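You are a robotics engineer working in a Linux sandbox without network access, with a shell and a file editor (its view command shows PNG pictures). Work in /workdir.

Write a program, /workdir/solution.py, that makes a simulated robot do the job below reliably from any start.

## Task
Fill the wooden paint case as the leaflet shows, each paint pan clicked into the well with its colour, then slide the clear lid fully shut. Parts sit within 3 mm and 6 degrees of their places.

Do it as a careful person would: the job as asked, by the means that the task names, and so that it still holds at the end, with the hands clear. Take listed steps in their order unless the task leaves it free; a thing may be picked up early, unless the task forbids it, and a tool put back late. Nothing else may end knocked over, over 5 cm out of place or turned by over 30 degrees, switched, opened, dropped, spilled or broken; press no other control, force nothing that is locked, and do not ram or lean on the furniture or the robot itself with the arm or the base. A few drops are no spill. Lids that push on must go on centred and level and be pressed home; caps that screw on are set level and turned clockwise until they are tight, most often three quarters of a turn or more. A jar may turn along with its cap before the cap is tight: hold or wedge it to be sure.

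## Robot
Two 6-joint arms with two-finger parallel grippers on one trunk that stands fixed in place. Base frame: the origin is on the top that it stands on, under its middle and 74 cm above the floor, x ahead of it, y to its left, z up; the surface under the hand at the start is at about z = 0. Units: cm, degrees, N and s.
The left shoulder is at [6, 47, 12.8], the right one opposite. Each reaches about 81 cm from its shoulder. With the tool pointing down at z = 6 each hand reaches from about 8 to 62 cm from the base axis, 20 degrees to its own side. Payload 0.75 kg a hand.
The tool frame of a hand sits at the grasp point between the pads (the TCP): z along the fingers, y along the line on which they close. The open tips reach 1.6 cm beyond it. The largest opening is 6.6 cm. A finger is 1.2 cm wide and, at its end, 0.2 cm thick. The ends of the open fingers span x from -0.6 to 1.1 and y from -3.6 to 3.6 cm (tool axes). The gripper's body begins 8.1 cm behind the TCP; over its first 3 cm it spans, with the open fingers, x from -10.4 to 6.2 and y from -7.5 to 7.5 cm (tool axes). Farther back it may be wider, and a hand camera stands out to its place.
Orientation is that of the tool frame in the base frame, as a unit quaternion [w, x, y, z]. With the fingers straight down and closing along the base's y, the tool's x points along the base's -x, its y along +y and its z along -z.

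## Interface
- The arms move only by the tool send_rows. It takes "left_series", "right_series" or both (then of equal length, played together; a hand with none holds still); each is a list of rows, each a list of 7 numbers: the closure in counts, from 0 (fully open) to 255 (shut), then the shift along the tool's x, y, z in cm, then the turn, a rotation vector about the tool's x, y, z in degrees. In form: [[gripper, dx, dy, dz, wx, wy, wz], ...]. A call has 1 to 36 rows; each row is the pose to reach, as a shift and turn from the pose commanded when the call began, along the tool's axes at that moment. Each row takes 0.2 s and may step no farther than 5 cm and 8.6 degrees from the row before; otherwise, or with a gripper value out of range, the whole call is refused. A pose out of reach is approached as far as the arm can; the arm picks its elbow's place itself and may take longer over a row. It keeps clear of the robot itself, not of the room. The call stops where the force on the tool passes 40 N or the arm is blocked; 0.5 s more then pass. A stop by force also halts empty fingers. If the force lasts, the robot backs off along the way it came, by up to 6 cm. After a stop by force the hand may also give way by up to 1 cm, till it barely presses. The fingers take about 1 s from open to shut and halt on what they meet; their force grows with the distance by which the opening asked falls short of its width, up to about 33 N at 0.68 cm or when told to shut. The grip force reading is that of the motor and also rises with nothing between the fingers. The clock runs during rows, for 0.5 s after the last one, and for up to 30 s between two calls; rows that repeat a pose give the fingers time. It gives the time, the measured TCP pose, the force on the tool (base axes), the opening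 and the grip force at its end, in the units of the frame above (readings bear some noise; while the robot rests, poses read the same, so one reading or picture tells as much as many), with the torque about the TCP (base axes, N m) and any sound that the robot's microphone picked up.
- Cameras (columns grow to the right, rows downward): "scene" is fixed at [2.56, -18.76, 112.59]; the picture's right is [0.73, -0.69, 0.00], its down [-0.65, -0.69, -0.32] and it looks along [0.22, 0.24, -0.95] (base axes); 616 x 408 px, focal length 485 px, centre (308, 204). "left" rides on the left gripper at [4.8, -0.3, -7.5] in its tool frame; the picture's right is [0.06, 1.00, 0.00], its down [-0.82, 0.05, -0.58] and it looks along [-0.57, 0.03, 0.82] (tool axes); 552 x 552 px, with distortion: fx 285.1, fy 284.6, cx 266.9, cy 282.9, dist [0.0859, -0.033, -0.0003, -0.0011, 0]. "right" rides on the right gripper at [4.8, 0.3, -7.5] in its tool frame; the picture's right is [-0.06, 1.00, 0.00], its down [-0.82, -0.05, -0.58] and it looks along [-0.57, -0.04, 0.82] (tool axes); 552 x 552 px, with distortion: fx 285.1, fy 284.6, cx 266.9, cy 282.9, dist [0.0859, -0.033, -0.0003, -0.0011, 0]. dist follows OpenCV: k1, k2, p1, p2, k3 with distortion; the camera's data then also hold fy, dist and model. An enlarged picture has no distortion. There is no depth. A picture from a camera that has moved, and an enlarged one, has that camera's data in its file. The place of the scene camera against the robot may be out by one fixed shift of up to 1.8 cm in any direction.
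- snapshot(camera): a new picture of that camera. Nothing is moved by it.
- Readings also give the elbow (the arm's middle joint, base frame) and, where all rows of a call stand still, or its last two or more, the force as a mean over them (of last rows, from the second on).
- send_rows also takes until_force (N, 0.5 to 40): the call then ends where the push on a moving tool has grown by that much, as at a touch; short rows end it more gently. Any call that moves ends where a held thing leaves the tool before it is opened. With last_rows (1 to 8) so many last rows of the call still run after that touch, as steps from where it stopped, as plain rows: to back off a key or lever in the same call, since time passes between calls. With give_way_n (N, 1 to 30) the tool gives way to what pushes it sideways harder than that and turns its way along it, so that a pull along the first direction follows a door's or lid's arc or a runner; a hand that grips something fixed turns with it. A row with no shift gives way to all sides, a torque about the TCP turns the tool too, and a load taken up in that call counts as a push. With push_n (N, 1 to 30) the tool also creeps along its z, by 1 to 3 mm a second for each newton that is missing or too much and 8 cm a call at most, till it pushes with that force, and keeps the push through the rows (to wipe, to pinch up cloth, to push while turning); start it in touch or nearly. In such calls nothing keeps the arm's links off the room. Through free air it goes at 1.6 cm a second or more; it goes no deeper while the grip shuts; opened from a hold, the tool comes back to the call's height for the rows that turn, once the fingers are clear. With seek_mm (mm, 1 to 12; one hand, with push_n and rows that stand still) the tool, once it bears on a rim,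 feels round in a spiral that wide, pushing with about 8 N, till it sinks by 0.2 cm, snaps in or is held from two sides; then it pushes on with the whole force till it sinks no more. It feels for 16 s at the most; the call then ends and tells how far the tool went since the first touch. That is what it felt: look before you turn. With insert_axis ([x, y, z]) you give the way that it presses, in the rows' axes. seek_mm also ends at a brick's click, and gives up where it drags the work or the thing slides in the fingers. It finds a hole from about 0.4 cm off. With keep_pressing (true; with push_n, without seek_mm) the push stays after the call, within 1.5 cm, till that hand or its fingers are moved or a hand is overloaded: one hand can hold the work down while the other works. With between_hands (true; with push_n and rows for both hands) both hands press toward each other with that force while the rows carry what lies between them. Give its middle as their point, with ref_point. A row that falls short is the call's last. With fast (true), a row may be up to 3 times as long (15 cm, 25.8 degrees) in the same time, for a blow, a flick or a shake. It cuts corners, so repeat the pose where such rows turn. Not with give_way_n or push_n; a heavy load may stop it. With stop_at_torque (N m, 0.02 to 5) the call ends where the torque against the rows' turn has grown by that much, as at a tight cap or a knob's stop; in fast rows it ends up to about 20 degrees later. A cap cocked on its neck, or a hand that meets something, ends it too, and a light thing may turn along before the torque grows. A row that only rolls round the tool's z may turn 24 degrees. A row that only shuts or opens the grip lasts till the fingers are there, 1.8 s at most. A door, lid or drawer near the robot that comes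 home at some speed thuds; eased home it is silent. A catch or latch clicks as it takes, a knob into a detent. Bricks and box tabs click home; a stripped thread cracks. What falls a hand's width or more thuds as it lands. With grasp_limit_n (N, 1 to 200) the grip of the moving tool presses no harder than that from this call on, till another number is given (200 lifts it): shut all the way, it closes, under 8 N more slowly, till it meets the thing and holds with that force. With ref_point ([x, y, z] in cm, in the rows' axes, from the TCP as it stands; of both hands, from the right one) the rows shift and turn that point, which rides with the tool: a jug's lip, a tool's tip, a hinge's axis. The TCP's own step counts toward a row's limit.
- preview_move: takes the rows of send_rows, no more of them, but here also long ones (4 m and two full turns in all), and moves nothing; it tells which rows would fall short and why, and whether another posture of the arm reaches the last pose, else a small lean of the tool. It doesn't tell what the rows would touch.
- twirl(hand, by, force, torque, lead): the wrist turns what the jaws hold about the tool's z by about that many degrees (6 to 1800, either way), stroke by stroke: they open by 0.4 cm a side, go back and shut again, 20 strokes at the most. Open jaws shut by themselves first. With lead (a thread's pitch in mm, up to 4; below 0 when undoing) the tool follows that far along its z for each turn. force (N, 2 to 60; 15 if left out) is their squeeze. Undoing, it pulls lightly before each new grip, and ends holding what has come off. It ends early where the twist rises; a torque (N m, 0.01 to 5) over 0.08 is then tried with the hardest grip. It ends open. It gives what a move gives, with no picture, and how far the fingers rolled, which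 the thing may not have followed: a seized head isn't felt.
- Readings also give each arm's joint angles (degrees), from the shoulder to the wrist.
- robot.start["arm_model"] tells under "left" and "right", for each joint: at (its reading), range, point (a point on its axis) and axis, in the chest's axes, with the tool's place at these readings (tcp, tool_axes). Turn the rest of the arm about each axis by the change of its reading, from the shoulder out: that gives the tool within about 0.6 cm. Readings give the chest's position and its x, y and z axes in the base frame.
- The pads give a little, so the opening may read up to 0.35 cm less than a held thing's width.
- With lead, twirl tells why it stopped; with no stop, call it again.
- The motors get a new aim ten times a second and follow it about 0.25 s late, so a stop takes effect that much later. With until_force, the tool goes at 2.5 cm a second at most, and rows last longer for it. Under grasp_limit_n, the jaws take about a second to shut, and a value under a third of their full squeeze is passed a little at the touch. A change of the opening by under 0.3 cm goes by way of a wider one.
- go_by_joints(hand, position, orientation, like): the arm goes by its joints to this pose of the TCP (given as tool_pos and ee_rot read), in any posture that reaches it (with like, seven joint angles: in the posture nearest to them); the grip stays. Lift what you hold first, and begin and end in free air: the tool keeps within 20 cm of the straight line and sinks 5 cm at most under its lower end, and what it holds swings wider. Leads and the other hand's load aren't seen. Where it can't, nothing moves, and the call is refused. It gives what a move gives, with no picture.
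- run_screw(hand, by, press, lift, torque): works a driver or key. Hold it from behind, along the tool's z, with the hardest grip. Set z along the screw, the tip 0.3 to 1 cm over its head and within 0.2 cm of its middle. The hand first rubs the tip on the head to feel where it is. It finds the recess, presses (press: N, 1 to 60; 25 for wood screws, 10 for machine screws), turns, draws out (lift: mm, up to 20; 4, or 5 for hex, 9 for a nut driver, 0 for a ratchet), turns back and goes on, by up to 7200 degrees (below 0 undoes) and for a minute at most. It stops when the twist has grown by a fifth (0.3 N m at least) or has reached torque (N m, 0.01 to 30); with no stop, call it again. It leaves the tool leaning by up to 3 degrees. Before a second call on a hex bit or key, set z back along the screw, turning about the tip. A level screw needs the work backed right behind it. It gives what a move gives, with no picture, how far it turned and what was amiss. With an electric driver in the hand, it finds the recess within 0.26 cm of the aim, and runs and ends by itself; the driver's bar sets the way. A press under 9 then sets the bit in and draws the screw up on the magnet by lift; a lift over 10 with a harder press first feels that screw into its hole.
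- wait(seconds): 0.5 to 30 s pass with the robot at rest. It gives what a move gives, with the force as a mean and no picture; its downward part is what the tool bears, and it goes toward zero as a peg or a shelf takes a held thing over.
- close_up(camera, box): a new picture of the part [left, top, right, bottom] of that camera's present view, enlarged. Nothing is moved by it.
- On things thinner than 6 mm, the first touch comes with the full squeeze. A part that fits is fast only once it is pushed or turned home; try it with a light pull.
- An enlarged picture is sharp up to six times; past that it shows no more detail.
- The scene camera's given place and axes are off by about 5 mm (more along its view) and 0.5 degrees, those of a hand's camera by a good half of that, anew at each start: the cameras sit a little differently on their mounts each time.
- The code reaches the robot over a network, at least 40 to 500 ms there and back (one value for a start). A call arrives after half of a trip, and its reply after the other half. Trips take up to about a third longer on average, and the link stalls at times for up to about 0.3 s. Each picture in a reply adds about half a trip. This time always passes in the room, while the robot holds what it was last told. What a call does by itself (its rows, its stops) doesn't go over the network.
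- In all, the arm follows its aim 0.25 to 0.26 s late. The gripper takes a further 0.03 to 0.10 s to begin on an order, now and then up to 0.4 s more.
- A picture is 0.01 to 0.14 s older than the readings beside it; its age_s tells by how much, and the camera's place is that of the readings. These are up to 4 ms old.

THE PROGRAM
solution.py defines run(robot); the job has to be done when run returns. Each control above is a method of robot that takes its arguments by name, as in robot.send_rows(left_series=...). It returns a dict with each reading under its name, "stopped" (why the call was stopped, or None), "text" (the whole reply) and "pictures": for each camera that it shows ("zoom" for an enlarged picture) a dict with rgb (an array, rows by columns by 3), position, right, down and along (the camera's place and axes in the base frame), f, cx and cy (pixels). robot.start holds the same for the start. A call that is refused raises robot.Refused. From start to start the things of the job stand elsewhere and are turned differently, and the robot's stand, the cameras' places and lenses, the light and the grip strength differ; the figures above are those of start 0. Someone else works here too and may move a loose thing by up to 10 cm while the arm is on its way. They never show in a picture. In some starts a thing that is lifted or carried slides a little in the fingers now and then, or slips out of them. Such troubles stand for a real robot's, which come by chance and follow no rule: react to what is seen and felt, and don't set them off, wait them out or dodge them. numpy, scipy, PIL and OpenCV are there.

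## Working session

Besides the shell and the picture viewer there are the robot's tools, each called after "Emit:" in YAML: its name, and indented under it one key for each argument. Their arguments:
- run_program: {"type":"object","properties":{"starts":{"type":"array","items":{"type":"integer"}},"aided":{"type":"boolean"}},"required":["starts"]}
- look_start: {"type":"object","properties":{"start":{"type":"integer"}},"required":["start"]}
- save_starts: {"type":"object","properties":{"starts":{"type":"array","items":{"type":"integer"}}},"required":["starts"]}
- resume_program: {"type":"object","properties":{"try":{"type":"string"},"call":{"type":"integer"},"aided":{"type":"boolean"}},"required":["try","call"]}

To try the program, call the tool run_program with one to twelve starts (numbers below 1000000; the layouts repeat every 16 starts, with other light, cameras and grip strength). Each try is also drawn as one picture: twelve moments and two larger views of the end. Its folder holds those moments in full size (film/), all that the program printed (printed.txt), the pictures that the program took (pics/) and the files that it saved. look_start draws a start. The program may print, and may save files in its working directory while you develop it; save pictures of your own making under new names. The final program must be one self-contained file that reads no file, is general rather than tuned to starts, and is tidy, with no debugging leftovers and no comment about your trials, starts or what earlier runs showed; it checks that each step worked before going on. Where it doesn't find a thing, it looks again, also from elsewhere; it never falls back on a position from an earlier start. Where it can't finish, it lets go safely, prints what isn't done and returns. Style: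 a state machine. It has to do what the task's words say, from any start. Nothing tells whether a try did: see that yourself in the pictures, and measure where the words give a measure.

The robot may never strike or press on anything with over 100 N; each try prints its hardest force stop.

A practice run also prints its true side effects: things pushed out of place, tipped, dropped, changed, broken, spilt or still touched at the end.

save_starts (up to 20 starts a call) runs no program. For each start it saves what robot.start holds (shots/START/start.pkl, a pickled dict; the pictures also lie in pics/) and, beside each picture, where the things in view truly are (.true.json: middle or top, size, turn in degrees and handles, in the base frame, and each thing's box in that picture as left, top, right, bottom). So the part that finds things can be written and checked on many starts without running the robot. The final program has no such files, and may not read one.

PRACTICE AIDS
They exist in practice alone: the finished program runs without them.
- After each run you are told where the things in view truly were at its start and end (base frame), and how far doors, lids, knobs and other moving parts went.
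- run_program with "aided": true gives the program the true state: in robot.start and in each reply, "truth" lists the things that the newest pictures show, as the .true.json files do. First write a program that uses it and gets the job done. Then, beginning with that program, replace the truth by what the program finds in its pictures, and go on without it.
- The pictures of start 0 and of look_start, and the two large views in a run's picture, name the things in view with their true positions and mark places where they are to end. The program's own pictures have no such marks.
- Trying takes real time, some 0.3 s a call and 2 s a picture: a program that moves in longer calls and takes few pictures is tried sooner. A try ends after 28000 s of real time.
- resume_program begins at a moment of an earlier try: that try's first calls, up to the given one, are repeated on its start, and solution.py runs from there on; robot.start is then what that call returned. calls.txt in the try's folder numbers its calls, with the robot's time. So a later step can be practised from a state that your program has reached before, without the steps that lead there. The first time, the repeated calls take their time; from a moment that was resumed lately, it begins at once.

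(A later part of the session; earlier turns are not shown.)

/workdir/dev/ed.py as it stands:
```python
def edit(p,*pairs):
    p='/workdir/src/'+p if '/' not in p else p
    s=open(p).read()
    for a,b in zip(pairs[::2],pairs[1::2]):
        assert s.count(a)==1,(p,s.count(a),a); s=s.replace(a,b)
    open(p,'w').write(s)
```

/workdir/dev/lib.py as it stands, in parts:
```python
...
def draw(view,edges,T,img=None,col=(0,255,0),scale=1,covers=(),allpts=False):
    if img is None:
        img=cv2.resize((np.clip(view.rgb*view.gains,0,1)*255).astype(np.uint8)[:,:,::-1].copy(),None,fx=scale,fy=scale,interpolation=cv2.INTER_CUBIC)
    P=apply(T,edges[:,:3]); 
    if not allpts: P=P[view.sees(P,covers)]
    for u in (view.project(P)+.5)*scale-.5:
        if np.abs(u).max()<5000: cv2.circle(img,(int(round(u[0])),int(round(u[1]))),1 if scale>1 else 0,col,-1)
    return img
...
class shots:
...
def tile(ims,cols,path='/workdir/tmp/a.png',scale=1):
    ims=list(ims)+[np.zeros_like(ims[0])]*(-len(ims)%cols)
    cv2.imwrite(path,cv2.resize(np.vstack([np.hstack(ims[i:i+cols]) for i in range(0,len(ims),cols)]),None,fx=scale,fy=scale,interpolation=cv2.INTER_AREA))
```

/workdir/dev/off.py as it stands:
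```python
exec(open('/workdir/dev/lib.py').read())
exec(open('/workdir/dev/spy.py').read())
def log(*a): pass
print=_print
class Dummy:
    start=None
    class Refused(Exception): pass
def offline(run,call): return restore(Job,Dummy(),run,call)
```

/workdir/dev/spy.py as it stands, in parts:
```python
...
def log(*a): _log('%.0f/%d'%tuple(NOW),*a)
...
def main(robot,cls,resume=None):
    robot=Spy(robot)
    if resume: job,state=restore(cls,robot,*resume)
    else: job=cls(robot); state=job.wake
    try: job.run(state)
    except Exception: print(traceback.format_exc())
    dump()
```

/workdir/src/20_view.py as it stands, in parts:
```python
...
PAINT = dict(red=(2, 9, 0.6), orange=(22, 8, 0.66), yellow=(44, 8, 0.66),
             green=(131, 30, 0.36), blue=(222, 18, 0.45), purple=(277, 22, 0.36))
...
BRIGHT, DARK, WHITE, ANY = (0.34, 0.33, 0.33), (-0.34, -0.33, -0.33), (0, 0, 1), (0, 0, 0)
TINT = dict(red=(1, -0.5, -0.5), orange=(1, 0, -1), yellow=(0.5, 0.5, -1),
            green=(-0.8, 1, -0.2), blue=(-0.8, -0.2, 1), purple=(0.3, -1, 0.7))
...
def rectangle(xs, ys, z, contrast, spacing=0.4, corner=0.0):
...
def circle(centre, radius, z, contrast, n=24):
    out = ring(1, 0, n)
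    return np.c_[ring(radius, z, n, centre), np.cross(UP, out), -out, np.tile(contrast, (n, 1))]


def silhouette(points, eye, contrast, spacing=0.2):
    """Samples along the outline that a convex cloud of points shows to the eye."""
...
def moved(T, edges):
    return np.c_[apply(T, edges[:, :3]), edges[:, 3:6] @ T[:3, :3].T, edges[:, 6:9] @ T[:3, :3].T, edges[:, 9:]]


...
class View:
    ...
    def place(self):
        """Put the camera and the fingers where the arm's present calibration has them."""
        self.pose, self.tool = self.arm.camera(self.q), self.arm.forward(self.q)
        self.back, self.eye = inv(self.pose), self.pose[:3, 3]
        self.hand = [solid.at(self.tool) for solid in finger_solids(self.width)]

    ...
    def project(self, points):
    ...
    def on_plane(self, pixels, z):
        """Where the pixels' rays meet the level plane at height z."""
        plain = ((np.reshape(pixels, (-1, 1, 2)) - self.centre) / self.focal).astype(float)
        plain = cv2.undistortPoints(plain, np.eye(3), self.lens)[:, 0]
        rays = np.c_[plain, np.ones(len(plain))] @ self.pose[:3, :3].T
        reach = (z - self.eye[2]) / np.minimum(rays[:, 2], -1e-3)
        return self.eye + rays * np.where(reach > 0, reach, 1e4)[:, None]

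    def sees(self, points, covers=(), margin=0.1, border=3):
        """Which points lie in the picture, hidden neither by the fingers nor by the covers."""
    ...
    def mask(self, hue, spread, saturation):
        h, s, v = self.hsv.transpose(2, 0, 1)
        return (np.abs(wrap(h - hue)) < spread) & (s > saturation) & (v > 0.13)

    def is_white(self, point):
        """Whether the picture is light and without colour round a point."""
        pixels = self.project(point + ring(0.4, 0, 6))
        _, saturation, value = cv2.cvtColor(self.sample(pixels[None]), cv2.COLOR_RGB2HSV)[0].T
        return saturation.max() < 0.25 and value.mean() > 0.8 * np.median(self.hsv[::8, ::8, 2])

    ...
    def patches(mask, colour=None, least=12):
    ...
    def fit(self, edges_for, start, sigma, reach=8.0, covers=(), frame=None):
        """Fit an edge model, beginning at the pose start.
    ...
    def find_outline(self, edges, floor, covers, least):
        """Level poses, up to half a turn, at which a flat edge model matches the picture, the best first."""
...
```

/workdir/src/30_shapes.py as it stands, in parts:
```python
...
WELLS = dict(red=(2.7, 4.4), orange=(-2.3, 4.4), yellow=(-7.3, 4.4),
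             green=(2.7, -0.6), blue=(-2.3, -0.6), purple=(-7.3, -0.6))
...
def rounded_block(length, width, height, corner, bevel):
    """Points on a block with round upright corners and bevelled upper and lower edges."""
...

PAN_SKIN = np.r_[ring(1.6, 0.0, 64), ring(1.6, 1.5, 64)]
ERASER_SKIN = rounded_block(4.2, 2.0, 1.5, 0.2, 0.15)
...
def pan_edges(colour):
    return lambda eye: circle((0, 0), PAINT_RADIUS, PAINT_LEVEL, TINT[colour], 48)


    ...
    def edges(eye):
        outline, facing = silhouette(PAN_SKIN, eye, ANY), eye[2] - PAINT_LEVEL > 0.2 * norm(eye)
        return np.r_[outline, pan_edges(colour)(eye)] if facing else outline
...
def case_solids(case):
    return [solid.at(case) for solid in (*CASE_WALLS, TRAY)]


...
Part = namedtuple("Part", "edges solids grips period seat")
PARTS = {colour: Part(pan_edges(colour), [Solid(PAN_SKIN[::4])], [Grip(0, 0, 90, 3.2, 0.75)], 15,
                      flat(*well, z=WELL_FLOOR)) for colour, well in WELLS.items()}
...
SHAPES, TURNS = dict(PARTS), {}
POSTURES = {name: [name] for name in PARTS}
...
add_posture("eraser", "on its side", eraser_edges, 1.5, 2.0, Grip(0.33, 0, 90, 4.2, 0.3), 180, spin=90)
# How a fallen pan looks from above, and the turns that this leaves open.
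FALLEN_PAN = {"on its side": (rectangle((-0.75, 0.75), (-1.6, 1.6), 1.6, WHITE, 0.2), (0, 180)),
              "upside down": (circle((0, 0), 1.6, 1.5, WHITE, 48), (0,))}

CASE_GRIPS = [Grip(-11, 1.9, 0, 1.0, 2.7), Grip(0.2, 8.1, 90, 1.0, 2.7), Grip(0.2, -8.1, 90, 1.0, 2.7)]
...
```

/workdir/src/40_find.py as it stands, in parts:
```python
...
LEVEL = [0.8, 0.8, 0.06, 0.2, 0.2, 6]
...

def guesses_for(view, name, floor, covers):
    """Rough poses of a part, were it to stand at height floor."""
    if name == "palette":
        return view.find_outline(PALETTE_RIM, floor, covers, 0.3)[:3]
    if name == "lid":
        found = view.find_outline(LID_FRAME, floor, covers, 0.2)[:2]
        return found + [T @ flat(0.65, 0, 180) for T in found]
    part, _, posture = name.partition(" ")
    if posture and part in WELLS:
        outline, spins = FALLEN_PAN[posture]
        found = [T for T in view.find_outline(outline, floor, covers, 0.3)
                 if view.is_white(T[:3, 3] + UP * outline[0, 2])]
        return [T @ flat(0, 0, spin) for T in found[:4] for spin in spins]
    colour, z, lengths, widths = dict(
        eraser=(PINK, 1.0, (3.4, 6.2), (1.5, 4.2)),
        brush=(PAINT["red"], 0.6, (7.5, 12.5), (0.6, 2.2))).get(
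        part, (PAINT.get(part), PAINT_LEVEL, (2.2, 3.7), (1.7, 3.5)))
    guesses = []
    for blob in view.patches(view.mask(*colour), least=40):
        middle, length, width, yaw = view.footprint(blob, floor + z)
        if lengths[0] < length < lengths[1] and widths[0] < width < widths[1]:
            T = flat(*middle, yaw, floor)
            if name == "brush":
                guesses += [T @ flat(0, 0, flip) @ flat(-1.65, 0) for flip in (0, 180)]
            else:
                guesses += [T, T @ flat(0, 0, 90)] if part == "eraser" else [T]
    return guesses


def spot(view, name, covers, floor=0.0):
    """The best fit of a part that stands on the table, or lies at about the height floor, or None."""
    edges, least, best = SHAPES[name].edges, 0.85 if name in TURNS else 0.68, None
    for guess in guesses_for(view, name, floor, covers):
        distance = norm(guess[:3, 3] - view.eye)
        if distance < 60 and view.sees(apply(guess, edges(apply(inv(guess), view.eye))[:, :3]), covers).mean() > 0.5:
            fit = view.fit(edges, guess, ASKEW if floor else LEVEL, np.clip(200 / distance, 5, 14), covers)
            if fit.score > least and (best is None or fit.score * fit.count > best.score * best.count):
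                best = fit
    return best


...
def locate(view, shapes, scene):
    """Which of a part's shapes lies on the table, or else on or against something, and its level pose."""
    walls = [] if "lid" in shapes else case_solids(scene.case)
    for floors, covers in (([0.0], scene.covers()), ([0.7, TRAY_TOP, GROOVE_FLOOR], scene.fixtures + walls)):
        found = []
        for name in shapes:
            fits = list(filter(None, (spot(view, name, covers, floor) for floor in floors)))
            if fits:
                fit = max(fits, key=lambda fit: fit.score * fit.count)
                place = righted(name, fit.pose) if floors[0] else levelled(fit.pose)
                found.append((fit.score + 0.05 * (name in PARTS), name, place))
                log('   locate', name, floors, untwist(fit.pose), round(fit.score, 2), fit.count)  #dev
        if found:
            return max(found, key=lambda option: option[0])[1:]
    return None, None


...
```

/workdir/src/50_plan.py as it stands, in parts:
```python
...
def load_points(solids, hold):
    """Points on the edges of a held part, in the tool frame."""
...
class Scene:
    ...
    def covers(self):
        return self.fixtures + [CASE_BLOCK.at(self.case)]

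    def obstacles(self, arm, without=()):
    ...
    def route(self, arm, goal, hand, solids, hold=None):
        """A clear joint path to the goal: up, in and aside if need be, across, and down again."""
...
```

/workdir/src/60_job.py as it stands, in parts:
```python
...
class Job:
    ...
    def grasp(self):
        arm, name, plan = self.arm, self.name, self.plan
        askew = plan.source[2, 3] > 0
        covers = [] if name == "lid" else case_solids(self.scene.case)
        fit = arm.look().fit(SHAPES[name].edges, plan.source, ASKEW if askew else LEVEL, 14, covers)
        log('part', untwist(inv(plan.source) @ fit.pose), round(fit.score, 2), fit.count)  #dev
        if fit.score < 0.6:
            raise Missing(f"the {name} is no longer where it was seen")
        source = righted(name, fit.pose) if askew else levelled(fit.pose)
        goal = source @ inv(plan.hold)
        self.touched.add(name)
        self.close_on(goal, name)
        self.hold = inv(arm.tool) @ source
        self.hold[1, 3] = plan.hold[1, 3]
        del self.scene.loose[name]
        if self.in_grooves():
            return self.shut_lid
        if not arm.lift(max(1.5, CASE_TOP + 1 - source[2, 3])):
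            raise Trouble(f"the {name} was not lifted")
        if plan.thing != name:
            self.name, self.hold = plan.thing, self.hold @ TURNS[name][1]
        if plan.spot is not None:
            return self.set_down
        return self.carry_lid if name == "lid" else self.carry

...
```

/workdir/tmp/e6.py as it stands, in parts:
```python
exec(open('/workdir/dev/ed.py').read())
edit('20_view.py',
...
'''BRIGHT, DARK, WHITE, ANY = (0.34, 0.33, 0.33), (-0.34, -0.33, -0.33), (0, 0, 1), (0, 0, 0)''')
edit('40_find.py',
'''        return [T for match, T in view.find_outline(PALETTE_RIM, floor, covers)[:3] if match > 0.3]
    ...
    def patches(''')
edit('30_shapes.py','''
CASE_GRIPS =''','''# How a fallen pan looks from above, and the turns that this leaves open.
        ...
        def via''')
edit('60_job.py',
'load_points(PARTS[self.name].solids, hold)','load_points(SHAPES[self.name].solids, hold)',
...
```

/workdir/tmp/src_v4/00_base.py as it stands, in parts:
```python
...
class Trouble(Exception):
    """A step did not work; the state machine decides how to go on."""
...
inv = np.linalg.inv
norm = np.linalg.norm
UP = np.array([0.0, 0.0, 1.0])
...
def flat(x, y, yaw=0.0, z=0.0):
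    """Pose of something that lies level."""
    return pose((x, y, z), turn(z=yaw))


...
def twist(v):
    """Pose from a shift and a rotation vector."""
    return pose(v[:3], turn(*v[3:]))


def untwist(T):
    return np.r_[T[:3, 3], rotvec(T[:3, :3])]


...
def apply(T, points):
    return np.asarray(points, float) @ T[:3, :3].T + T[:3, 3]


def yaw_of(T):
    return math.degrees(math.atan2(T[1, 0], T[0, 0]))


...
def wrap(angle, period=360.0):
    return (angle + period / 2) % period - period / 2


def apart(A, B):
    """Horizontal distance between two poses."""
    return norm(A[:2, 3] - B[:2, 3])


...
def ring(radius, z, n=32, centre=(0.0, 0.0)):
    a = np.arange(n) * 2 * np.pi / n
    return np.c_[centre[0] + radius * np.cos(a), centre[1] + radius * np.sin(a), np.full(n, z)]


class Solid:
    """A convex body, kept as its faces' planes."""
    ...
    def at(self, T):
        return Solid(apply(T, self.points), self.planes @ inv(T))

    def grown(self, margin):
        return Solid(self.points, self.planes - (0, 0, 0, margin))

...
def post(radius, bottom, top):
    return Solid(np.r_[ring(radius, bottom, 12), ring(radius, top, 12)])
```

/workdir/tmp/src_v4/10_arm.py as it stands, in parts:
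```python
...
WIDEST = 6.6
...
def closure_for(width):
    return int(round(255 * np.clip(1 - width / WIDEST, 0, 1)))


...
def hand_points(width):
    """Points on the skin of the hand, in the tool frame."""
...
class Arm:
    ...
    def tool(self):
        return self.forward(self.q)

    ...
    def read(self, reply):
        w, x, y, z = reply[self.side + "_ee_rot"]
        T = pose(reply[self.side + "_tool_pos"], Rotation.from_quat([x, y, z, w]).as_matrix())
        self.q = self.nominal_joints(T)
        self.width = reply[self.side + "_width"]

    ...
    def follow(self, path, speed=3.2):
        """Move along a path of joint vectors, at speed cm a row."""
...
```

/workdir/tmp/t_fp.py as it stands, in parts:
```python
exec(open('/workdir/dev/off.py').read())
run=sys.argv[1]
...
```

```bash
cd /workdir; cut -c1-190 runs/021_start19/log.txt | grep -v '   lower\|   line' | head -190
```

```text
0/198 STATE search blue
369/200 case (array([ 0.03,  0.02,  0.08, -0.14, -0.09, -0.17]), np.float64(0.84), 712)
374/202 case (array([-0.06,  0.06,  0.01, -0.08, -0.01,  0.15]), np.float64(0.89), 596)
383/205 case (array([ 0.07, -0.03,  0.02, -0.08, -0.19,  0.  ]), np.float64(0.87), 543)
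393/208 case (array([-0.08, -0.04,  0.  ,  0.16,  0.09, -0.  ]), np.float64(0.92), 650)
397/210 case (array([-0.02,  0.02,  0.01,  0.19,  0.03,  0.05]), np.float64(0.88), 671)
406/213 case (array([ 0.02,  0.02,  0.02,  0.13,  0.09, -0.18]), np.float64(0.93), 663)
417/217 case (array([ 0.04, -0.07,  0.01, -0.06, -0.17,  0.16]), np.float64(0.73), 614)
420/219 case (array([-0.06, -0.09,  0.01, -0.02, -0.01, -0.35]), np.float64(0.98), 55)
424/221 case None
427/223 case (array([ 0.14,  0.24, -0.02, -0.06, -0.03,  0.42]), np.float64(0.7), 457)
430/225 case (array([-0.06, -0.05,  0.01,  0.01, -0.13, -0.06]), np.float64(0.76), 353)
439/228 case (array([-0.11, -0.04,  0.02,  0.11,  0.02,  0.08]), np.float64(0.8), 478)
442/230 case None
445/232 case None
449/234 case (array([ 0.01,  0.08, -0.03,  0.17, -0.  , -0.11]), np.float64(0.75), 547)
452/236 case (array([ 0.27, -0.12, -0.1 ,  0.02, -0.27, -0.19]), np.float64(0.73), 264)
465/240 case None
468/242 case (array([-0.18,  0.09, -0.03, -0.03, -0.06,  0.15]), np.float64(0.91), 488)
471/244 case (array([-0.15, -0.08, -0.01, -0.16,  0.12, -0.16]), np.float64(0.69), 430)
475/246 case (array([ 0.1 , -0.09, -0.02, -0.32, -0.06,  0.05]), np.float64(0.66), 563)
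480/248 case (array([-0.04,  0.08, -0.03, -0.19, -0.03,  0.15]), np.float64(0.88), 709)
483/250 case (array([-0.04,  0.02,  0.02,  0.13, -0.07, -0.02]), np.float64(0.95), 202)
487/252 case None
493/254 case (array([ 0.29,  0.08,  0.06, -0.08, -0.17,  0.06]), np.float64(0.77), 582)
496/256 case (array([-0.07, -0.04,  0.05,  0.14, -0.13, -0.04]), np.float64(0.92), 414)
499/258 case None
502/260 case None
511/263 case None
514/265 case (array([-0.  , -0.06, -0.03, -0.12, -0.06, -0.09]), np.float64(0.75), 596)
517/267 case (array([-0.17, -0.06,  0.02,  0.08, -0.11,  0.01]), np.float64(0.78), 111)
520/269 case None
527/272 case (array([ 0.11,  0.01, -0.04,  0.01, -0.1 ,  0.18]), np.float64(0.78), 370)
530/274 case (array([-0.1 ,  0.18,  0.05,  0.17,  0.02, -0.23]), np.float64(0.91), 227)
534/276 case None
537/278 case None
545/281 case (array([ 0.02, -0.12, -0.02,  0.06,  0.05,  0.09]), np.float64(0.89), 731)
548/283 case (array([-0.1 ,  0.05, -0.01, -0.09, -0.  ,  0.22]), np.float64(0.99), 143)
552/285 case None
561/288 case None
564/290 case (array([ 0.1 ,  0.04,  0.04, -0.07,  0.  , -0.14]), np.float64(0.83), 286)
568/292 case (array([-0.19,  0.06, -0.02, -0.06,  0.12, -0.24]), np.float64(0.82), 448)
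571/294 case (array([-0.2 , -0.09,  0.06,  0.13,  0.15,  0.38]), np.float64(0.71), 540)
576/296 case None
579/298 case (array([ 0.3 ,  0.16,  0.02,  0.24,  0.04, -0.29]), np.float64(0.82), 608)
582/300 case None
585/302 case None
Trouble: the blue is not to be seen.
585/302 STATE recover blue
588/304 STATE choose blue
588/304 STATE search blue
590/306 case None
596/308 case None
606/311 case (array([ 0.02,  0.25,  0.05,  0.31, -0.02, -0.14]), np.float64(0.68), 562)
612/313 case (array([-0.01, -0.44,  0.04,  0.13,  0.09,  0.31]), np.float64(0.81), 476)
617/315 case None
622/317 case None
628/319 case (array([ 0.07,  0.06, -0.05,  0.15, -0.05, -0.05]), np.float64(0.76), 555)
628/319    locate blue upside down [0.7, 2.2, 3.4] [32.04  6.23  3.44 -5.97  5.04 11.24] 0.86 56
628/319 found blue upside down [32.07  6.26  3.43  0.    0.   10.99]
628/319    truth blue [-2.06  2.25  3.  ] yaw 0.0 tilt 180 [2.2, 3.7] case [31.3, 3.3, 2.2] -92.0 0
628/319 STATE choose blue
628/319 STATE approach blue upside down
628/319 plan blue upside down left 0.22 [32.23  6.15  5.33] pitch 0 width 3.2 5.2 spot [16. 12.  0.  0.  0.  0.]
641/321 STATE grasp blue upside down
641/322 part [-0.57 -0.06  0.52 -8.   -0.41  0.41] 0.26 17
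Trouble: the blue upside down is no longer where it was seen.
641/322 STATE recover blue upside down
646/325 STATE choose blue upside down
646/325 STATE search blue
648/327 case (array([ 0.01, -0.12, -0.11, -0.22, -0.14, -0.08]), np.float64(0.89), 701)
648/327    locate blue upside down [0.7, 2.2, 3.4] [32.83  8.1   2.15  0.78  0.56  0.11] 1.0 42
648/327 found blue upside down [32.84  8.1   2.15  0.    0.    0.12]
648/327    truth blue [-2.06  2.25  3.  ] yaw 0.0 tilt 180 [2.2, 3.7] case [31.3, 3.3, 2.2] -92.0 0
648/327 STATE choose blue
648/327 STATE approach blue upside down
648/327 plan blue upside down left 3.47 [32.4   8.1   4.12] pitch -12 width 3.2 5.2 spot [24. 24.  0.  0.  0.  0.]
666/328 STATE grasp blue upside down
666/329 part [-0.2   0.07  0.11 -0.47  0.35 -0.1 ] 1.0 50
674/334 grasped [ 0.1   0.   -0.2   0.43 -0.02 -0.05] 3.06
676/335 STATE set_down blue upside down
683/337 held [-0.16 -0.03  0.25 -0.68 -2.6  -0.8 ] 0.78 40 1
696/345    truth blue [-17.85  -7.01   0.8 ] yaw -1.0 tilt 180 [0.0, 1.5] case [31.3, 3.3, 2.2] -92.0 0
696/345 STATE choose blue upside down
696/345 STATE approach blue upside down
696/345 plan blue on its side left 0.57 [24.82 23.92  1.87] pitch -38 width 3.2 5.2 spot [23.95 23.92  0.    0.    0.    0.19]
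699/346 STATE grasp blue upside down
699/347 part [ 0.05  0.05 -0.05  0.   -0.01  0.38] 0.62 31
707/351 grasped [ 0.01 -0.05  0.05  0.09 -0.02 -0.04] 3.08
709/352 STATE set_down blue on its side
715/354 held [-0.13 -0.02  0.13 -0.61 -0.35 -0.39] 0.94 48 1
727/362    truth blue [-17.84  -7.11   1.6 ] yaw 1.0 tilt 90 [-0.4, 3.6] case [31.3, 3.3, 2.2] -92.0 0
727/362 STATE choose blue on its side
727/362 STATE approach blue on its side
727/362 plan blue left 0.57 [25.11 23.96  2.37] pitch -38 width 3.2 5.2 spot [23.91 23.94  0.    0.    0.    0.64]
732/363 STATE grasp blue on its side
732/364 part [-0.04  0.08 -0.04  0.    0.07 -1.62] 0.57 37
Trouble: the blue on its side is no longer where it was seen.
732/364 STATE recover blue on its side
738/368 STATE choose blue on its side
738/368 STATE search blue
742/370 case (array([ 0.09,  0.1 , -0.02, -0.07, -0.09,  0.11]), np.float64(0.76), 474)
748/372 case None
758/375 case None
764/377 case (array([-0.  , -0.03,  0.  , -0.09, -0.23,  0.17]), np.float64(0.75), 631)
770/379 case (array([-0.17, -0.13,  0.01, -0.04, -0.  , -0.22]), np.float64(0.9), 53)
775/381 case None
780/383 case (array([ 0.2 ,  0.21, -0.01, -0.06, -0.02,  0.13]), np.float64(0.71), 447)
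785/385 case (array([-0.08, -0.08, -0.05, -0.07, -0.09, -0.02]), np.float64(0.78), 357)
796/388 case (array([-0.14,  0.04,  0.11,  0.16,  0.06, -0.13]), np.float64(0.8), 469)
801/390 case None
806/392 case None
812/394 case (array([ 0.2 ,  0.21, -0.03,  0.21, -0.02, -0.19]), np.float64(0.76), 564)
817/396 case (array([ 0.03, -0.27, -0.01,  0.17, -0.04,  0.12]), np.float64(0.74), 268)
832/400 case None
837/402 case (array([-0.12,  0.01, -0.02, -0.08,  0.09,  0.06]), np.float64(0.92), 510)
837/402    locate blue on its side [0.0] [23.92 24.06  0.   -0.   -0.01 -1.15] 0.9 56
837/402 found blue on its side [23.92 24.06  0.    0.    0.   -1.15]
837/402    truth blue [-17.84  -7.11   1.6 ] yaw 1.0 tilt 90 [-0.4, 3.6] case [31.3, 3.3, 2.2] -92.0 0
837/402 STATE choose blue
837/402 STATE approach blue on its side
837/402 plan blue left 2.07 [25.12 24.04  2.37] pitch -38 width 3.2 5.2 spot [23.92 24.06  0.    0.    0.   -1.15]
845/404 STATE grasp blue on its side
845/405 part [-0.01 -0.06 -0.03 -0.    0.05  0.25] 0.52 34
Trouble: the blue on its side is no longer where it was seen.
845/405 STATE recover blue on its side
852/409 STATE choose blue on its side
852/409 STATE search blue
855/411 case (array([ 0.05, -0.01, -0.05, -0.12, -0.02,  0.06]), np.float64(0.77), 479)
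862/413 case None
872/416 case None
878/418 case (array([-0.07,  0.01, -0.02, -0.03, -0.08,  0.06]), np.float64(0.73), 615)
884/420 case (array([-0.12, -0.16,  0.01, -0.03, -0.  , -0.35]), np.float64(0.9), 55)
889/422 case None
889/422    locate blue on its side [0.0] [23.83 23.93 -0.01  0.   -0.05  0.99] 0.88 57
889/422 found blue on its side [23.83 23.93  0.    0.    0.    0.99]
889/422    truth blue [-17.84  -7.11   1.6 ] yaw 1.0 tilt 90 [-0.4, 3.6] case [31.3, 3.3, 2.2] -92.0 0
889/422 STATE choose blue
889/422 STATE approach blue on its side
889/422 plan blue left 2.81 [24.94 23.95  2.49] pitch 52 width 3.2 5.2 spot [23.83 23.93  0.    0.    0.    0.99]
898/424 STATE grasp blue on its side
898/425 part [ 0.05  0.09 -0.05  0.    0.02 -1.77] 0.65 74
906/430 grasped [ 0.07  0.11 -0.19  0.12  0.01 -0.12] 3.03
908/431 STATE set_down blue
917/434 held [ 0.07 -0.02 -0.04  0.13 -0.51  0.11] 1.0 40 1
926/439    truth blue [-18.15  -6.82   0.8 ] yaw -1.0 tilt 0 [0.0, 1.5] case [31.3, 3.3, 2.2] -92.0 0
926/439 STATE choose blue
926/439 STATE approach blue
926/439 plan blue left 0.06 [23.92 23.79  2.35] pitch 0 width 3.2 5.2 spot False
930/440 STATE grasp blue
930/441 part [ 0.03  0.6  -0.03 -0.01  0.01  0.  ] 1.0 48
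938/445 grasped [ 0.01 -0.11  0.05  0.03  0.39  0.29] 3.04
940/446 STATE carry blue
943/448 held [-0.01 -0.01  0.06  0.99  0.03  0.  ] 1.0 40 1
943/448 case (array([ 0.15,  0.11,  0.01,  0.02, -0.17,  0.21]), np.float64(0.92), 392)
943/448 STATE insert blue
946/450 held [ 0.01 -0.   -0.02  0.17  0.24  0.  ] 1.0 40 1
946/450 case (array([ 0.01,  0.  ,  0.03, -0.05, -0.2 , -0.06]), np.float64(0.9), 270)
960/461 left 0 0.0008663714206269546 [-0.08 -0.01  0.    0.53  0.39  0.27]
961/462 STATE press blue
968/466    >> ['heard: snap']
968/466 pressed [-0.08  0.06 -0.12  0.33  0.16  0.03] 2.8232213378152933 ['heard: snap']
970/467 pressed [-0.08  0.04 -0.14  0.38  0.27  0.03] 8.911937909329266 ['heard: snap']
971/468 STATE check blue
975/471 case (array([-0.01, -0.02, -0.01,  0.02, -0.17,  0.08]), np.float64(0.91), 570)
975/472    truth blue [-0.08  0.02  2.5 ] yaw -3.0 tilt 0 [1.7, 3.2] case [31.3, 3.3, 2.2] -92.0 0
975/472 seated blue [-0.01 -0.   -0.01 -0.02  0.02  0.  ] 1.0 48 rise 0.0
975/472 STATE choose blue
975/472 STATE finish blue
Not in place: purple, palette, eraser, brush, lid.
```

View /workdir/runs/021_start19/film.png

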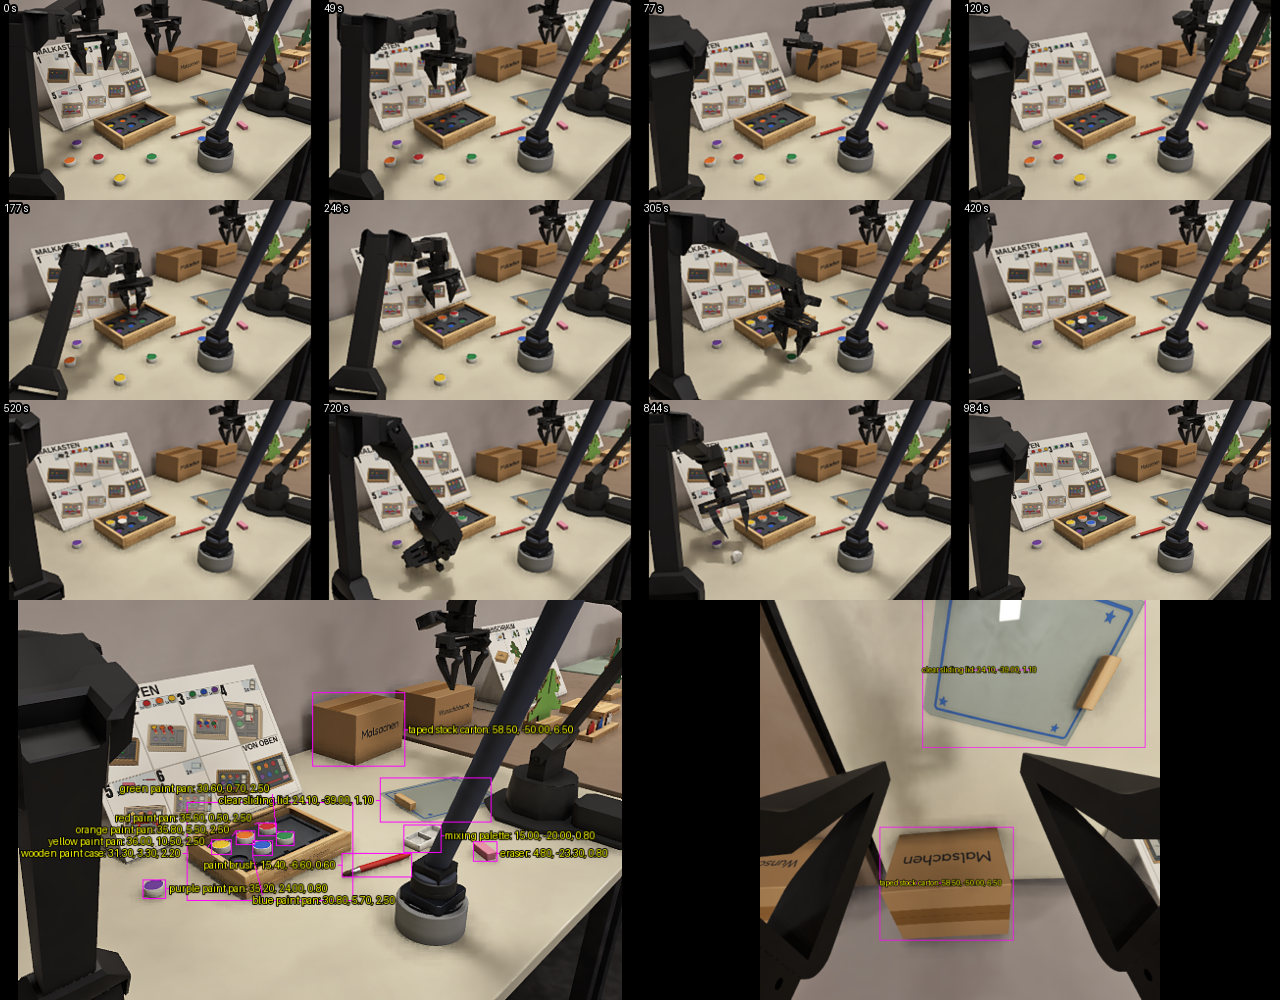

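```bash
cd /workdir; cat > tmp/v5.py <<'EOF'
exec(open('/workdir/dev/off.py').read())
S=shots('021_start19'); ims=[]
for k,name,T in ((319,'blue upside down',twist([32.04,6.23,3.44,-5.97,5.04,11.24])),(347,'blue upside down',flat(24,23.97)),(364,'blue on its side',flat(23.88,24.0)),(405,'blue on its side',flat(23.9,24.0)),(425,'blue on its side',flat(23.88,24.02)),(370,'blue on its side',flat(23.9,24.0)),(372,'blue on its side',flat(23.9,24.0)),(375,'blue on its side',flat(23.9,24.0))):
    v=S[k]; E=SHAPES[name].edges(apply(inv(T),v.eye)); im=draw(v,E,T,scale=3)
    c=(v.project(T[None,:3,3]+(0,0,1))[0]*3).astype(int); c=np.clip(c,160,552*3-160)
    ims.append(im[c[1]-160:c[1]+160,c[0]-160:c[0]+160])
tile(ims,4)
EOF
python3 tmp/v5.py
```

```text
(no output)
```

View /workdir/tmp/a.png

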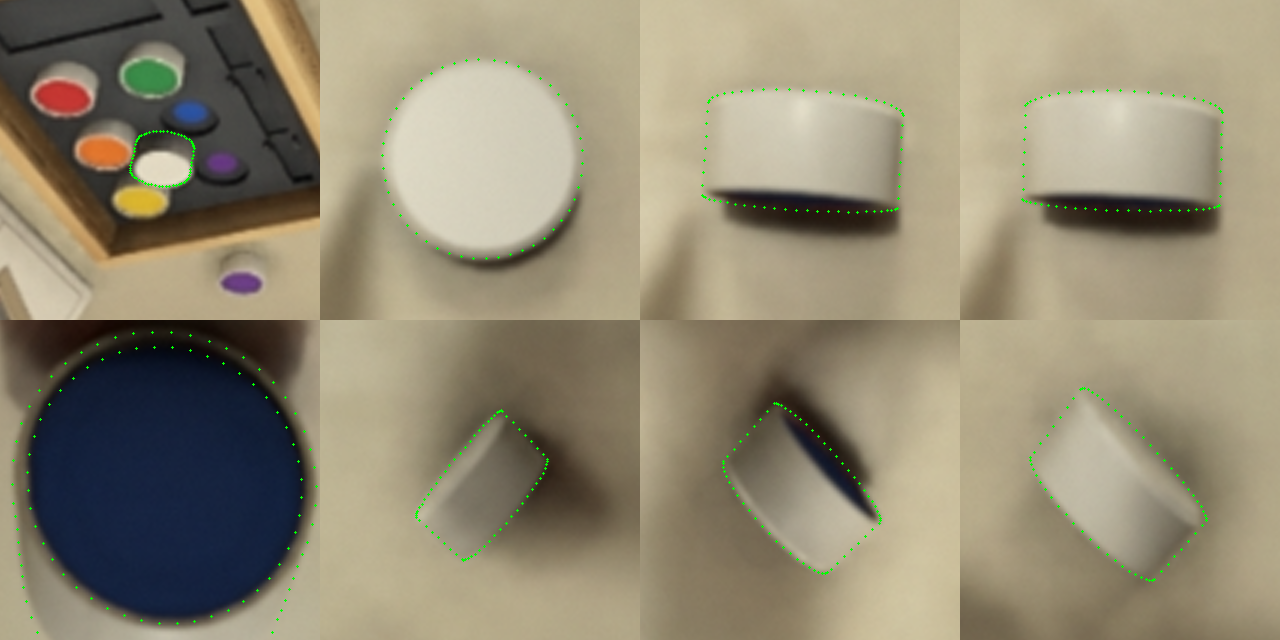

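```bash
cd /workdir; cat > tmp/t_side.py <<'EOF'
exec(open('/workdir/dev/off.py').read())
job,state=offline('021_start19',368); sc=job.scene
S=shots('021_start19'); T0=flat(23.9,24.0)
B=np.concatenate([ring(1.6-.15*(1-np.cos(a)),z,48) for a in np.radians([0,30,60,90]) for z in (.15*(1-np.sin(a)),)]+[ring(1.6,1.42,48),ring(1.53,1.5,48)])
U=TURNS['blue on its side'][1]; U2=TURNS['blue upside down'][1]@U
def ed(skin,con,U):
    def e(eye):
        eye=apply(inv(U),eye)
        o=silhouette(skin,eye,con)
        if eye[2]-1.5>0.2*norm(eye): o=np.r_[o,pan_edges('blue')(eye)]
        return moved(U,o)
    return e
for k in [k for k in S if k==347 or 363<k<426]:
    v=S[k]; post_='upside down' if k==347 else 'on its side'; u=U2 if k==347 else U
    if v.sees(T0[None,:3,3]+(0,0,1.6),sc.covers()).mean()<1: continue
    row=[]
    for tint in (WHITE,TINT['blue']):
        o=FALLEN_PAN[post_][0].copy(); o[:,9:]=tint
        g=v.find_outline(o,0,sc.covers(),0.2); w=[T for T in g if v.is_white(T[:3,3]+UP*1.6)]
        row.append(([i for i,T in enumerate(g) if apart(T,T0)<1],[(i,round(wrap(yaw_of(T),180))) for i,T in enumerate(w) if apart(T,T0)<1]))
    sco=[v.fit(ed(s,c,u),T0,LEVEL,8,sc.covers()).score for s,c in ((PAN_SKIN,ANY),(B,ANY),(B,TINT['blue']),(B,(-2.4,-.6,3.6)))]
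    print(k,round(norm(v.eye-T0[:3,3])),row,np.array(sco))
EOF
python3 tmp/t_side.py
```

```text
347 15 [([0], [(0, 0)]), ([1], [(0, 0)])] [0.66 0.68 0.   0.76]
364 16 [([0], [(0, 0)]), ([0], [(0, 0)])] [0.57 0.62 0.22 0.62]
370 25 [([0], [(0, 0)]), ([0], [(0, 0)])] [0.78 0.86 0.   0.87]
372 21 [([0], [(0, 0)]), ([0], [(0, 0)])] [0.69 0.75 0.31 0.8 ]
375 20 [([0], [(0, 0)]), ([0], [(0, 0)])] [0.49 0.59 0.   0.73]
381 36 [([0], [(0, 0)]), ([0], [(0, 0)])] [0.65 0.89 0.11 0.9 ]
383 35 [([0], [(0, 0)]), ([1], [(0, 0)])] [0.62 0.59 0.08 0.86]
394 65 [([], []), ([], [])] [0.75 0.8  0.26 0.95]
396 56 [([0], [(0, 0)]), ([1], [(0, 0)])] [0.65 0.67 0.25 0.73]
402 30 [([0], [(0, 0)]), ([0], [(0, 0)])] [0.87 0.92 0.   0.87]
405 16 [([0], [(0, 0)]), ([0], [(0, 0)])] [0.52 0.59 0.23 0.69]
411 25 [([0], [(0, 0)]), ([0], [(0, 0)])] [0.65 0.7  0.   0.97]
413 21 [([0], [(0, 0)]), ([0], [(0, 0)])] [0.71 0.75 0.3  0.77]
416 20 [([0], [(0, 0)]), ([0], [(0, 0)])] [0.48 0.68 0.   0.67]
422 36 [([0], [(0, 0)]), ([0], [(0, 0)])] [0.65 0.89 0.14 0.92]
425 13 [([1], []), ([0], [])] [0.65 0.74 0.38 0.49]
```

```bash
cd /workdir; cat tmp/fp_*.txt | awk '$6==0 || $5==0' | cut -c1-150; python3 - <<'EOF'
exec(open('/workdir/dev/ed.py').read())
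edit('30_shapes.py','PAN_SKIN = np.r_[ring(1.6, 0.0, 64), ring(1.6, 1.5, 64)]','PAN_SKIN = rounded_block(3.2, 3.2, 1.5, 1.6, 0.12)','[Solid(PAN_SKIN[::4])]','[post(1.6, 0, 1.5)]')
edit('40_find.py','0.85 if name in TURNS else 0.68','0.85 if floor and name in TURNS else 0.68')
edit('60_job.py','''        if fit.score < 0.6:
            raise Missing''','''        if fit.score < (0.45 if name in TURNS else 0.6):
            raise Missing''')
EOF
sed -i 's/^PAN_SKIN=.*//' tmp/t_side.py; python3 tmp/t_side.py; cat > tmp/t_loc.py <<'EOF'
exec(open('/workdir/dev/off.py').read())
job,state=offline('021_start19',368); sc=job.scene
S=shots('021_start19')
for k in [k for k in S if k in (200,202,205,208,319,327,347) or 363<k<426]:
    s,p=locate(S[k],POSTURES['blue'],sc); print(k,s,s and untwist(p))
EOF
python3 tmp/t_loc.py
```

```text
020_start16 137 blue upside down 0 [26.97  1.15  0.    0.    0.   10.74] 0.71 46 palette 2.1
347 15 [([0], [(0, 0)]), ([1], [(0, 0)])] [0.72 0.68 0.   0.76]
364 16 [([0], [(0, 0)]), ([0], [(0, 0)])] [0.62 0.62 0.22 0.62]
370 25 [([0], [(0, 0)]), ([0], [(0, 0)])] [0.83 0.86 0.   0.87]
372 21 [([0], [(0, 0)]), ([0], [(0, 0)])] [0.75 0.75 0.31 0.8 ]
375 20 [([0], [(0, 0)]), ([0], [(0, 0)])] [0.59 0.59 0.   0.73]
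381 36 [([0], [(0, 0)]), ([0], [(0, 0)])] [0.9  0.89 0.11 0.9 ]
383 35 [([0], [(0, 0)]), ([1], [(0, 0)])] [0.5  0.59 0.08 0.86]
394 65 [([], []), ([], [])] [0.77 0.8  0.26 0.95]
396 56 [([0], [(0, 0)]), ([1], [(0, 0)])] [0.73 0.67 0.25 0.73]
402 30 [([0], [(0, 0)]), ([0], [(0, 0)])] [0.9  0.92 0.   0.87]
405 16 [([0], [(0, 0)]), ([0], [(0, 0)])] [0.61 0.59 0.23 0.69]
411 25 [([0], [(0, 0)]), ([0], [(0, 0)])] [0.71 0.7  0.   0.97]
413 21 [([0], [(0, 0)]), ([0], [(0, 0)])] [0.81 0.75 0.3  0.77]
416 20 [([0], [(0, 0)]), ([0], [(0, 0)])] [0.72 0.68 0.   0.67]
422 36 [([0], [(0, 0)]), ([0], [(0, 0)])] [0.89 0.89 0.14 0.92]
425 13 [([1], []), ([0], [])] [0.76 0.74 0.38 0.49]
200 blue upside down [32.92  7.96  2.39  0.    0.    0.14]
202 blue upside down [33.    8.08  2.51  0.    0.   -1.44]
205 blue upside down [32.89  7.95  2.4   0.    0.    2.4 ]
208 blue upside down [32.92  8.04  2.2   0.    0.   -0.05]
319 blue upside down [32.04  6.27  3.45  0.    0.   10.73]
327 blue upside down [32.9   7.97  2.14  0.    0.    3.67]
347 blue upside down [23.99 23.97  0.    0.    0.   -0.58]
364 None None
370 blue on its side [ 23.9   23.97   0.     0.     0.   179.96]
372 blue on its side [23.89 24.    0.    0.    0.   -0.33]
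375 None None
377 None None
379 None None
381 blue on its side [  23.91   23.92    0.     -0.     -0.   -179.4 ]
383 None None
385 blue on its side [ 15.19 -21.06   0.     0.     0.   173.48]
388 None None
390 None None
392 None None
394 None None
396 None None
400 None None
402 blue on its side [ 23.91  24.06   0.     0.     0.   178.86]
405 None None
411 blue on its side [23.87 24.01  0.    0.    0.   -0.24]
413 blue on its side [ 23.9   24.03   0.     0.     0.   179.8 ]
416 blue on its side [23.93 23.96  0.    0.    0.   -0.15]
418 None None
420 None None
422 blue on its side [23.83 23.93  0.    0.    0.    0.21]
425 blue [24.43 23.95  0.31  0.    0.    6.11]
```

```bash
cd /workdir; python3 - <<'EOF'
exec(open('/workdir/dev/ed.py').read())
edit('40_find.py','''        outline, spins = FALLEN_PAN[posture]
        found = [T for T in view.find_outline(outline, floor, covers, 0.3)
                 if view.is_white(T[:3, 3] + UP * outline[0, 2])]
        return [T @ flat(0, 0, spin) for T in found[:4] for spin in spins]
''','''        outline = FALLEN_PAN[posture]
        found = [T for T in view.find_outline(outline, floor, covers, 0.3)
                 if view.is_white(T[:3, 3] + UP * outline[0, 2])][:4]
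        if posture == "upside down":
            return found
        # Only a view of one of its ends tells on which side the paint is.
        return [T @ flat(0, 0, flip) for T in found for flip in (0, 180)
                if abs(apply(inv(T), view.eye)[0]) > 0.3 * norm(view.eye - T[:3, 3])]
''',
'''        for name in shapes:
            fits = list(filter(None, (spot(view, name, covers, floor) for floor in floors)))
''','''        for name in shapes:
            hiding = covers + (others if name in TURNS else [])
            fits = list(filter(None, (spot(view, name, hiding, floor) for floor in floors)))
''',
'''    walls = [] if "lid" in shapes else case_solids(scene.case)
''','''    walls = [] if "lid" in shapes else case_solids(scene.case)
    others = [solid.at(T).grown(0.3) for name, T in scene.loose.items() for solid in SHAPES[name].solids]
''')
edit('30_shapes.py','''# How a fallen pan looks from above, and the turns that this leaves open.
FALLEN_PAN = {"on its side": (rectangle((-0.75, 0.75), (-1.6, 1.6), 1.6, WHITE, 0.2), (0, 180)),
              "upside down": (circle((0, 0), 1.6, 1.5, WHITE, 48), (0,))}
''','''FALLEN_PAN = {"on its side": rectangle((-0.75, 0.75), (-1.6, 1.6), 1.6, WHITE, 0.2),
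              "upside down": circle((0, 0), 1.6, 1.5, WHITE, 48)}
''')
EOF
python3 tmp/t_loc.py | grep -v None
cat > dev/chaos.py <<'EOF'
import random
class J(Job):
    dropped=set()
    def travel(self, arm, goal, without=()):
        if self.hold is None or arm is not self.arm or self.name in self.dropped or self.name not in PARTS: return super().travel(arm,goal,without)
        self.dropped.add(self.name)
        rnd=random.Random(hash((round(float(self.scene.case[0,3]),2),list(PARTS).index(self.name))))
        if rnd.random()>(0.4 if self.name in WELLS else 0.8): return super().travel(arm,goal,without)
        hand=np.r_[hand_points(arm.width), load_points(SHAPES[self.name].solids, self.hold)]
        path=self.scene.route(arm, goal, hand, self.scene.obstacles(arm, without), self.hold)
        k=max(1,int(len(path)*rnd.uniform(0.2,0.95)))
        arm.follow(path[:k],2.4); arm.closure=closure_for(min(arm.width+1.2,WIDEST)); arm.follow(path[k:k+4] or path[-1:],2.4); self.robot.wait(seconds=1)
        log('CHAOS',self.name,k,len(path),untwist(inv(self.scene.case)@arm.tool@self.hold))
        raise Trouble('chaos '+self.name)
def run(robot): main(robot,J)
EOF
dev/build.sh dev/spy.py dev/chaos.py
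```

```text
200 blue upside down [32.92  7.96  2.39  0.    0.    0.14]
202 blue upside down [33.    8.08  2.51  0.    0.   -1.44]
205 blue upside down [32.89  7.95  2.4   0.    0.    2.4 ]
208 blue upside down [32.92  8.04  2.2   0.    0.   -0.05]
319 blue upside down [32.04  6.27  3.45  0.    0.   10.73]
327 blue upside down [32.9   7.97  2.14  0.    0.    3.67]
347 blue upside down [23.99 23.97  0.    0.    0.   -0.58]
425 blue [24.43 23.95  0.31  0.    0.    6.11]
```

```bash
cd /workdir; cat > tmp/t_r.py <<'EOF'
exec(open('/workdir/dev/off.py').read())
S=shots('021_start19'); T=flat(23.9,24)
for k in (364,370,372,375,381,383,396,402,405,411,413,416,422):
    v=S[k]; e=apply(inv(T),v.eye); b=[round(norm(v.on_plane(b.pixel,1.6)[0]-T[:3,3]-(0,0,1.6)),1) for b in v.patches(v.mask(*PAINT['blue']),least=4)]
    print(k,round(e[0]/norm(e),2),round((abs(e[0])-.75)/norm(e),2),[x for x in b if x<4])
EOF
python3 tmp/t_r.py
```

```text
364 0.13 0.08 []
370 -0.12 0.09 []
372 0.17 0.13 [np.float64(0.7)]
375 -0.16 0.12 []
381 -0.06 0.04 []
383 -0.39 0.36 []
396 -0.25 0.23 []
402 0.02 -0.01 []
405 0.12 0.08 []
411 -0.12 0.09 []
413 0.17 0.13 [np.float64(0.7)]
416 -0.16 0.12 []
422 -0.07 0.05 []
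```

```bash
cd /workdir; python3 - <<'EOF'
exec(open('/workdir/dev/ed.py').read())
edit('40_find.py','''    if posture and part in WELLS:
        outline = FALLEN_PAN[posture]
        found = [T for T in view.find_outline(outline, floor, covers, 0.3)
                 if view.is_white(T[:3, 3] + UP * outline[0, 2])][:4]
        if posture == "upside down":
            return found
        # Only a view of one of its ends tells on which side the paint is.
        return [T @ flat(0, 0, flip) for T in found for flip in (0, 180)
                if abs(apply(inv(T), view.eye)[0]) > 0.3 * norm(view.eye - T[:3, 3])]
''','''    if posture and part in WELLS:
        return list(itertools.islice(fallen_pans(view, part, posture, floor, covers), 4))
''',
'''def guesses_for(''','''def fallen_pans(view, colour, posture, floor, covers):
    """Rough poses of a pan that shows its white outside, with their x toward the paint."""
    outline, top = FALLEN_PAN[posture]
    paint = [view.on_plane(blob.pixel, floor + outline[0, 2])[0]
             for blob in view.patches(view.mask(*PAINT[colour]), least=4)]
    for T in view.find_outline(outline, floor, covers, 0.3):
        if view.is_white(T[:3, 3] + top * UP):
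            shows_paint = any(norm(place[:2] - T[:2, 3]) < 1.8 for place in paint)
            yield T if shows_paint == (apply(inv(T), view.eye)[0] > 0) else T @ flat(0, 0, 180)


def guesses_for(''')
edit('30_shapes.py','''FALLEN_PAN = {"on its side": rectangle((-0.75, 0.75), (-1.6, 1.6), 1.6, WHITE, 0.2),
              "upside down": circle((0, 0), 1.6, 1.5, WHITE, 48)}
''','''# The outline of a fallen pan, as seen from above, and its height.
FALLEN_PAN = {"on its side": (rectangle((-0.75, 0.75), (-1.6, 1.6), 1.6, WHITE, 0.2), 3.2),
              "upside down": (circle((0, 0), 1.6, 1.5, WHITE, 48), 1.5)}
''')
EOF
python3 tmp/t_loc.py | grep -v None; dev/build.sh dev/spy.py dev/chaos.py
```

```text
200 blue upside down [32.92  7.96  2.39  0.    0.    0.14]
202 blue upside down [ 33.01   8.08   2.49   0.     0.   179.95]
205 blue upside down [32.89  7.95  2.4   0.    0.    2.4 ]
208 blue upside down [32.92  8.04  2.2   0.    0.   -0.05]
319 blue upside down [32.04  6.27  3.45  0.    0.   10.73]
327 blue upside down [32.9   7.97  2.14  0.    0.    3.67]
347 blue upside down [ 24.    23.97   0.     0.     0.   179.94]
370 blue on its side [23.9  23.97  0.    0.    0.   -0.18]
372 blue on its side [23.89 24.    0.    0.    0.   -0.33]
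381 blue on its side [23.9  24.12  0.43  0.    0.    0.53]
402 blue on its side [ 23.91  24.06   0.     0.     0.   178.86]
411 blue on its side [23.87 24.01  0.    0.    0.   -0.24]
413 blue on its side [23.9  24.02  0.    0.    0.   -0.22]
416 blue on its side [23.93 23.96  0.    0.    0.   -0.15]
422 blue on its side [23.83 23.93  0.    0.    0.    0.21]
425 blue [24.43 23.95  0.31  0.    0.    6.11]
```

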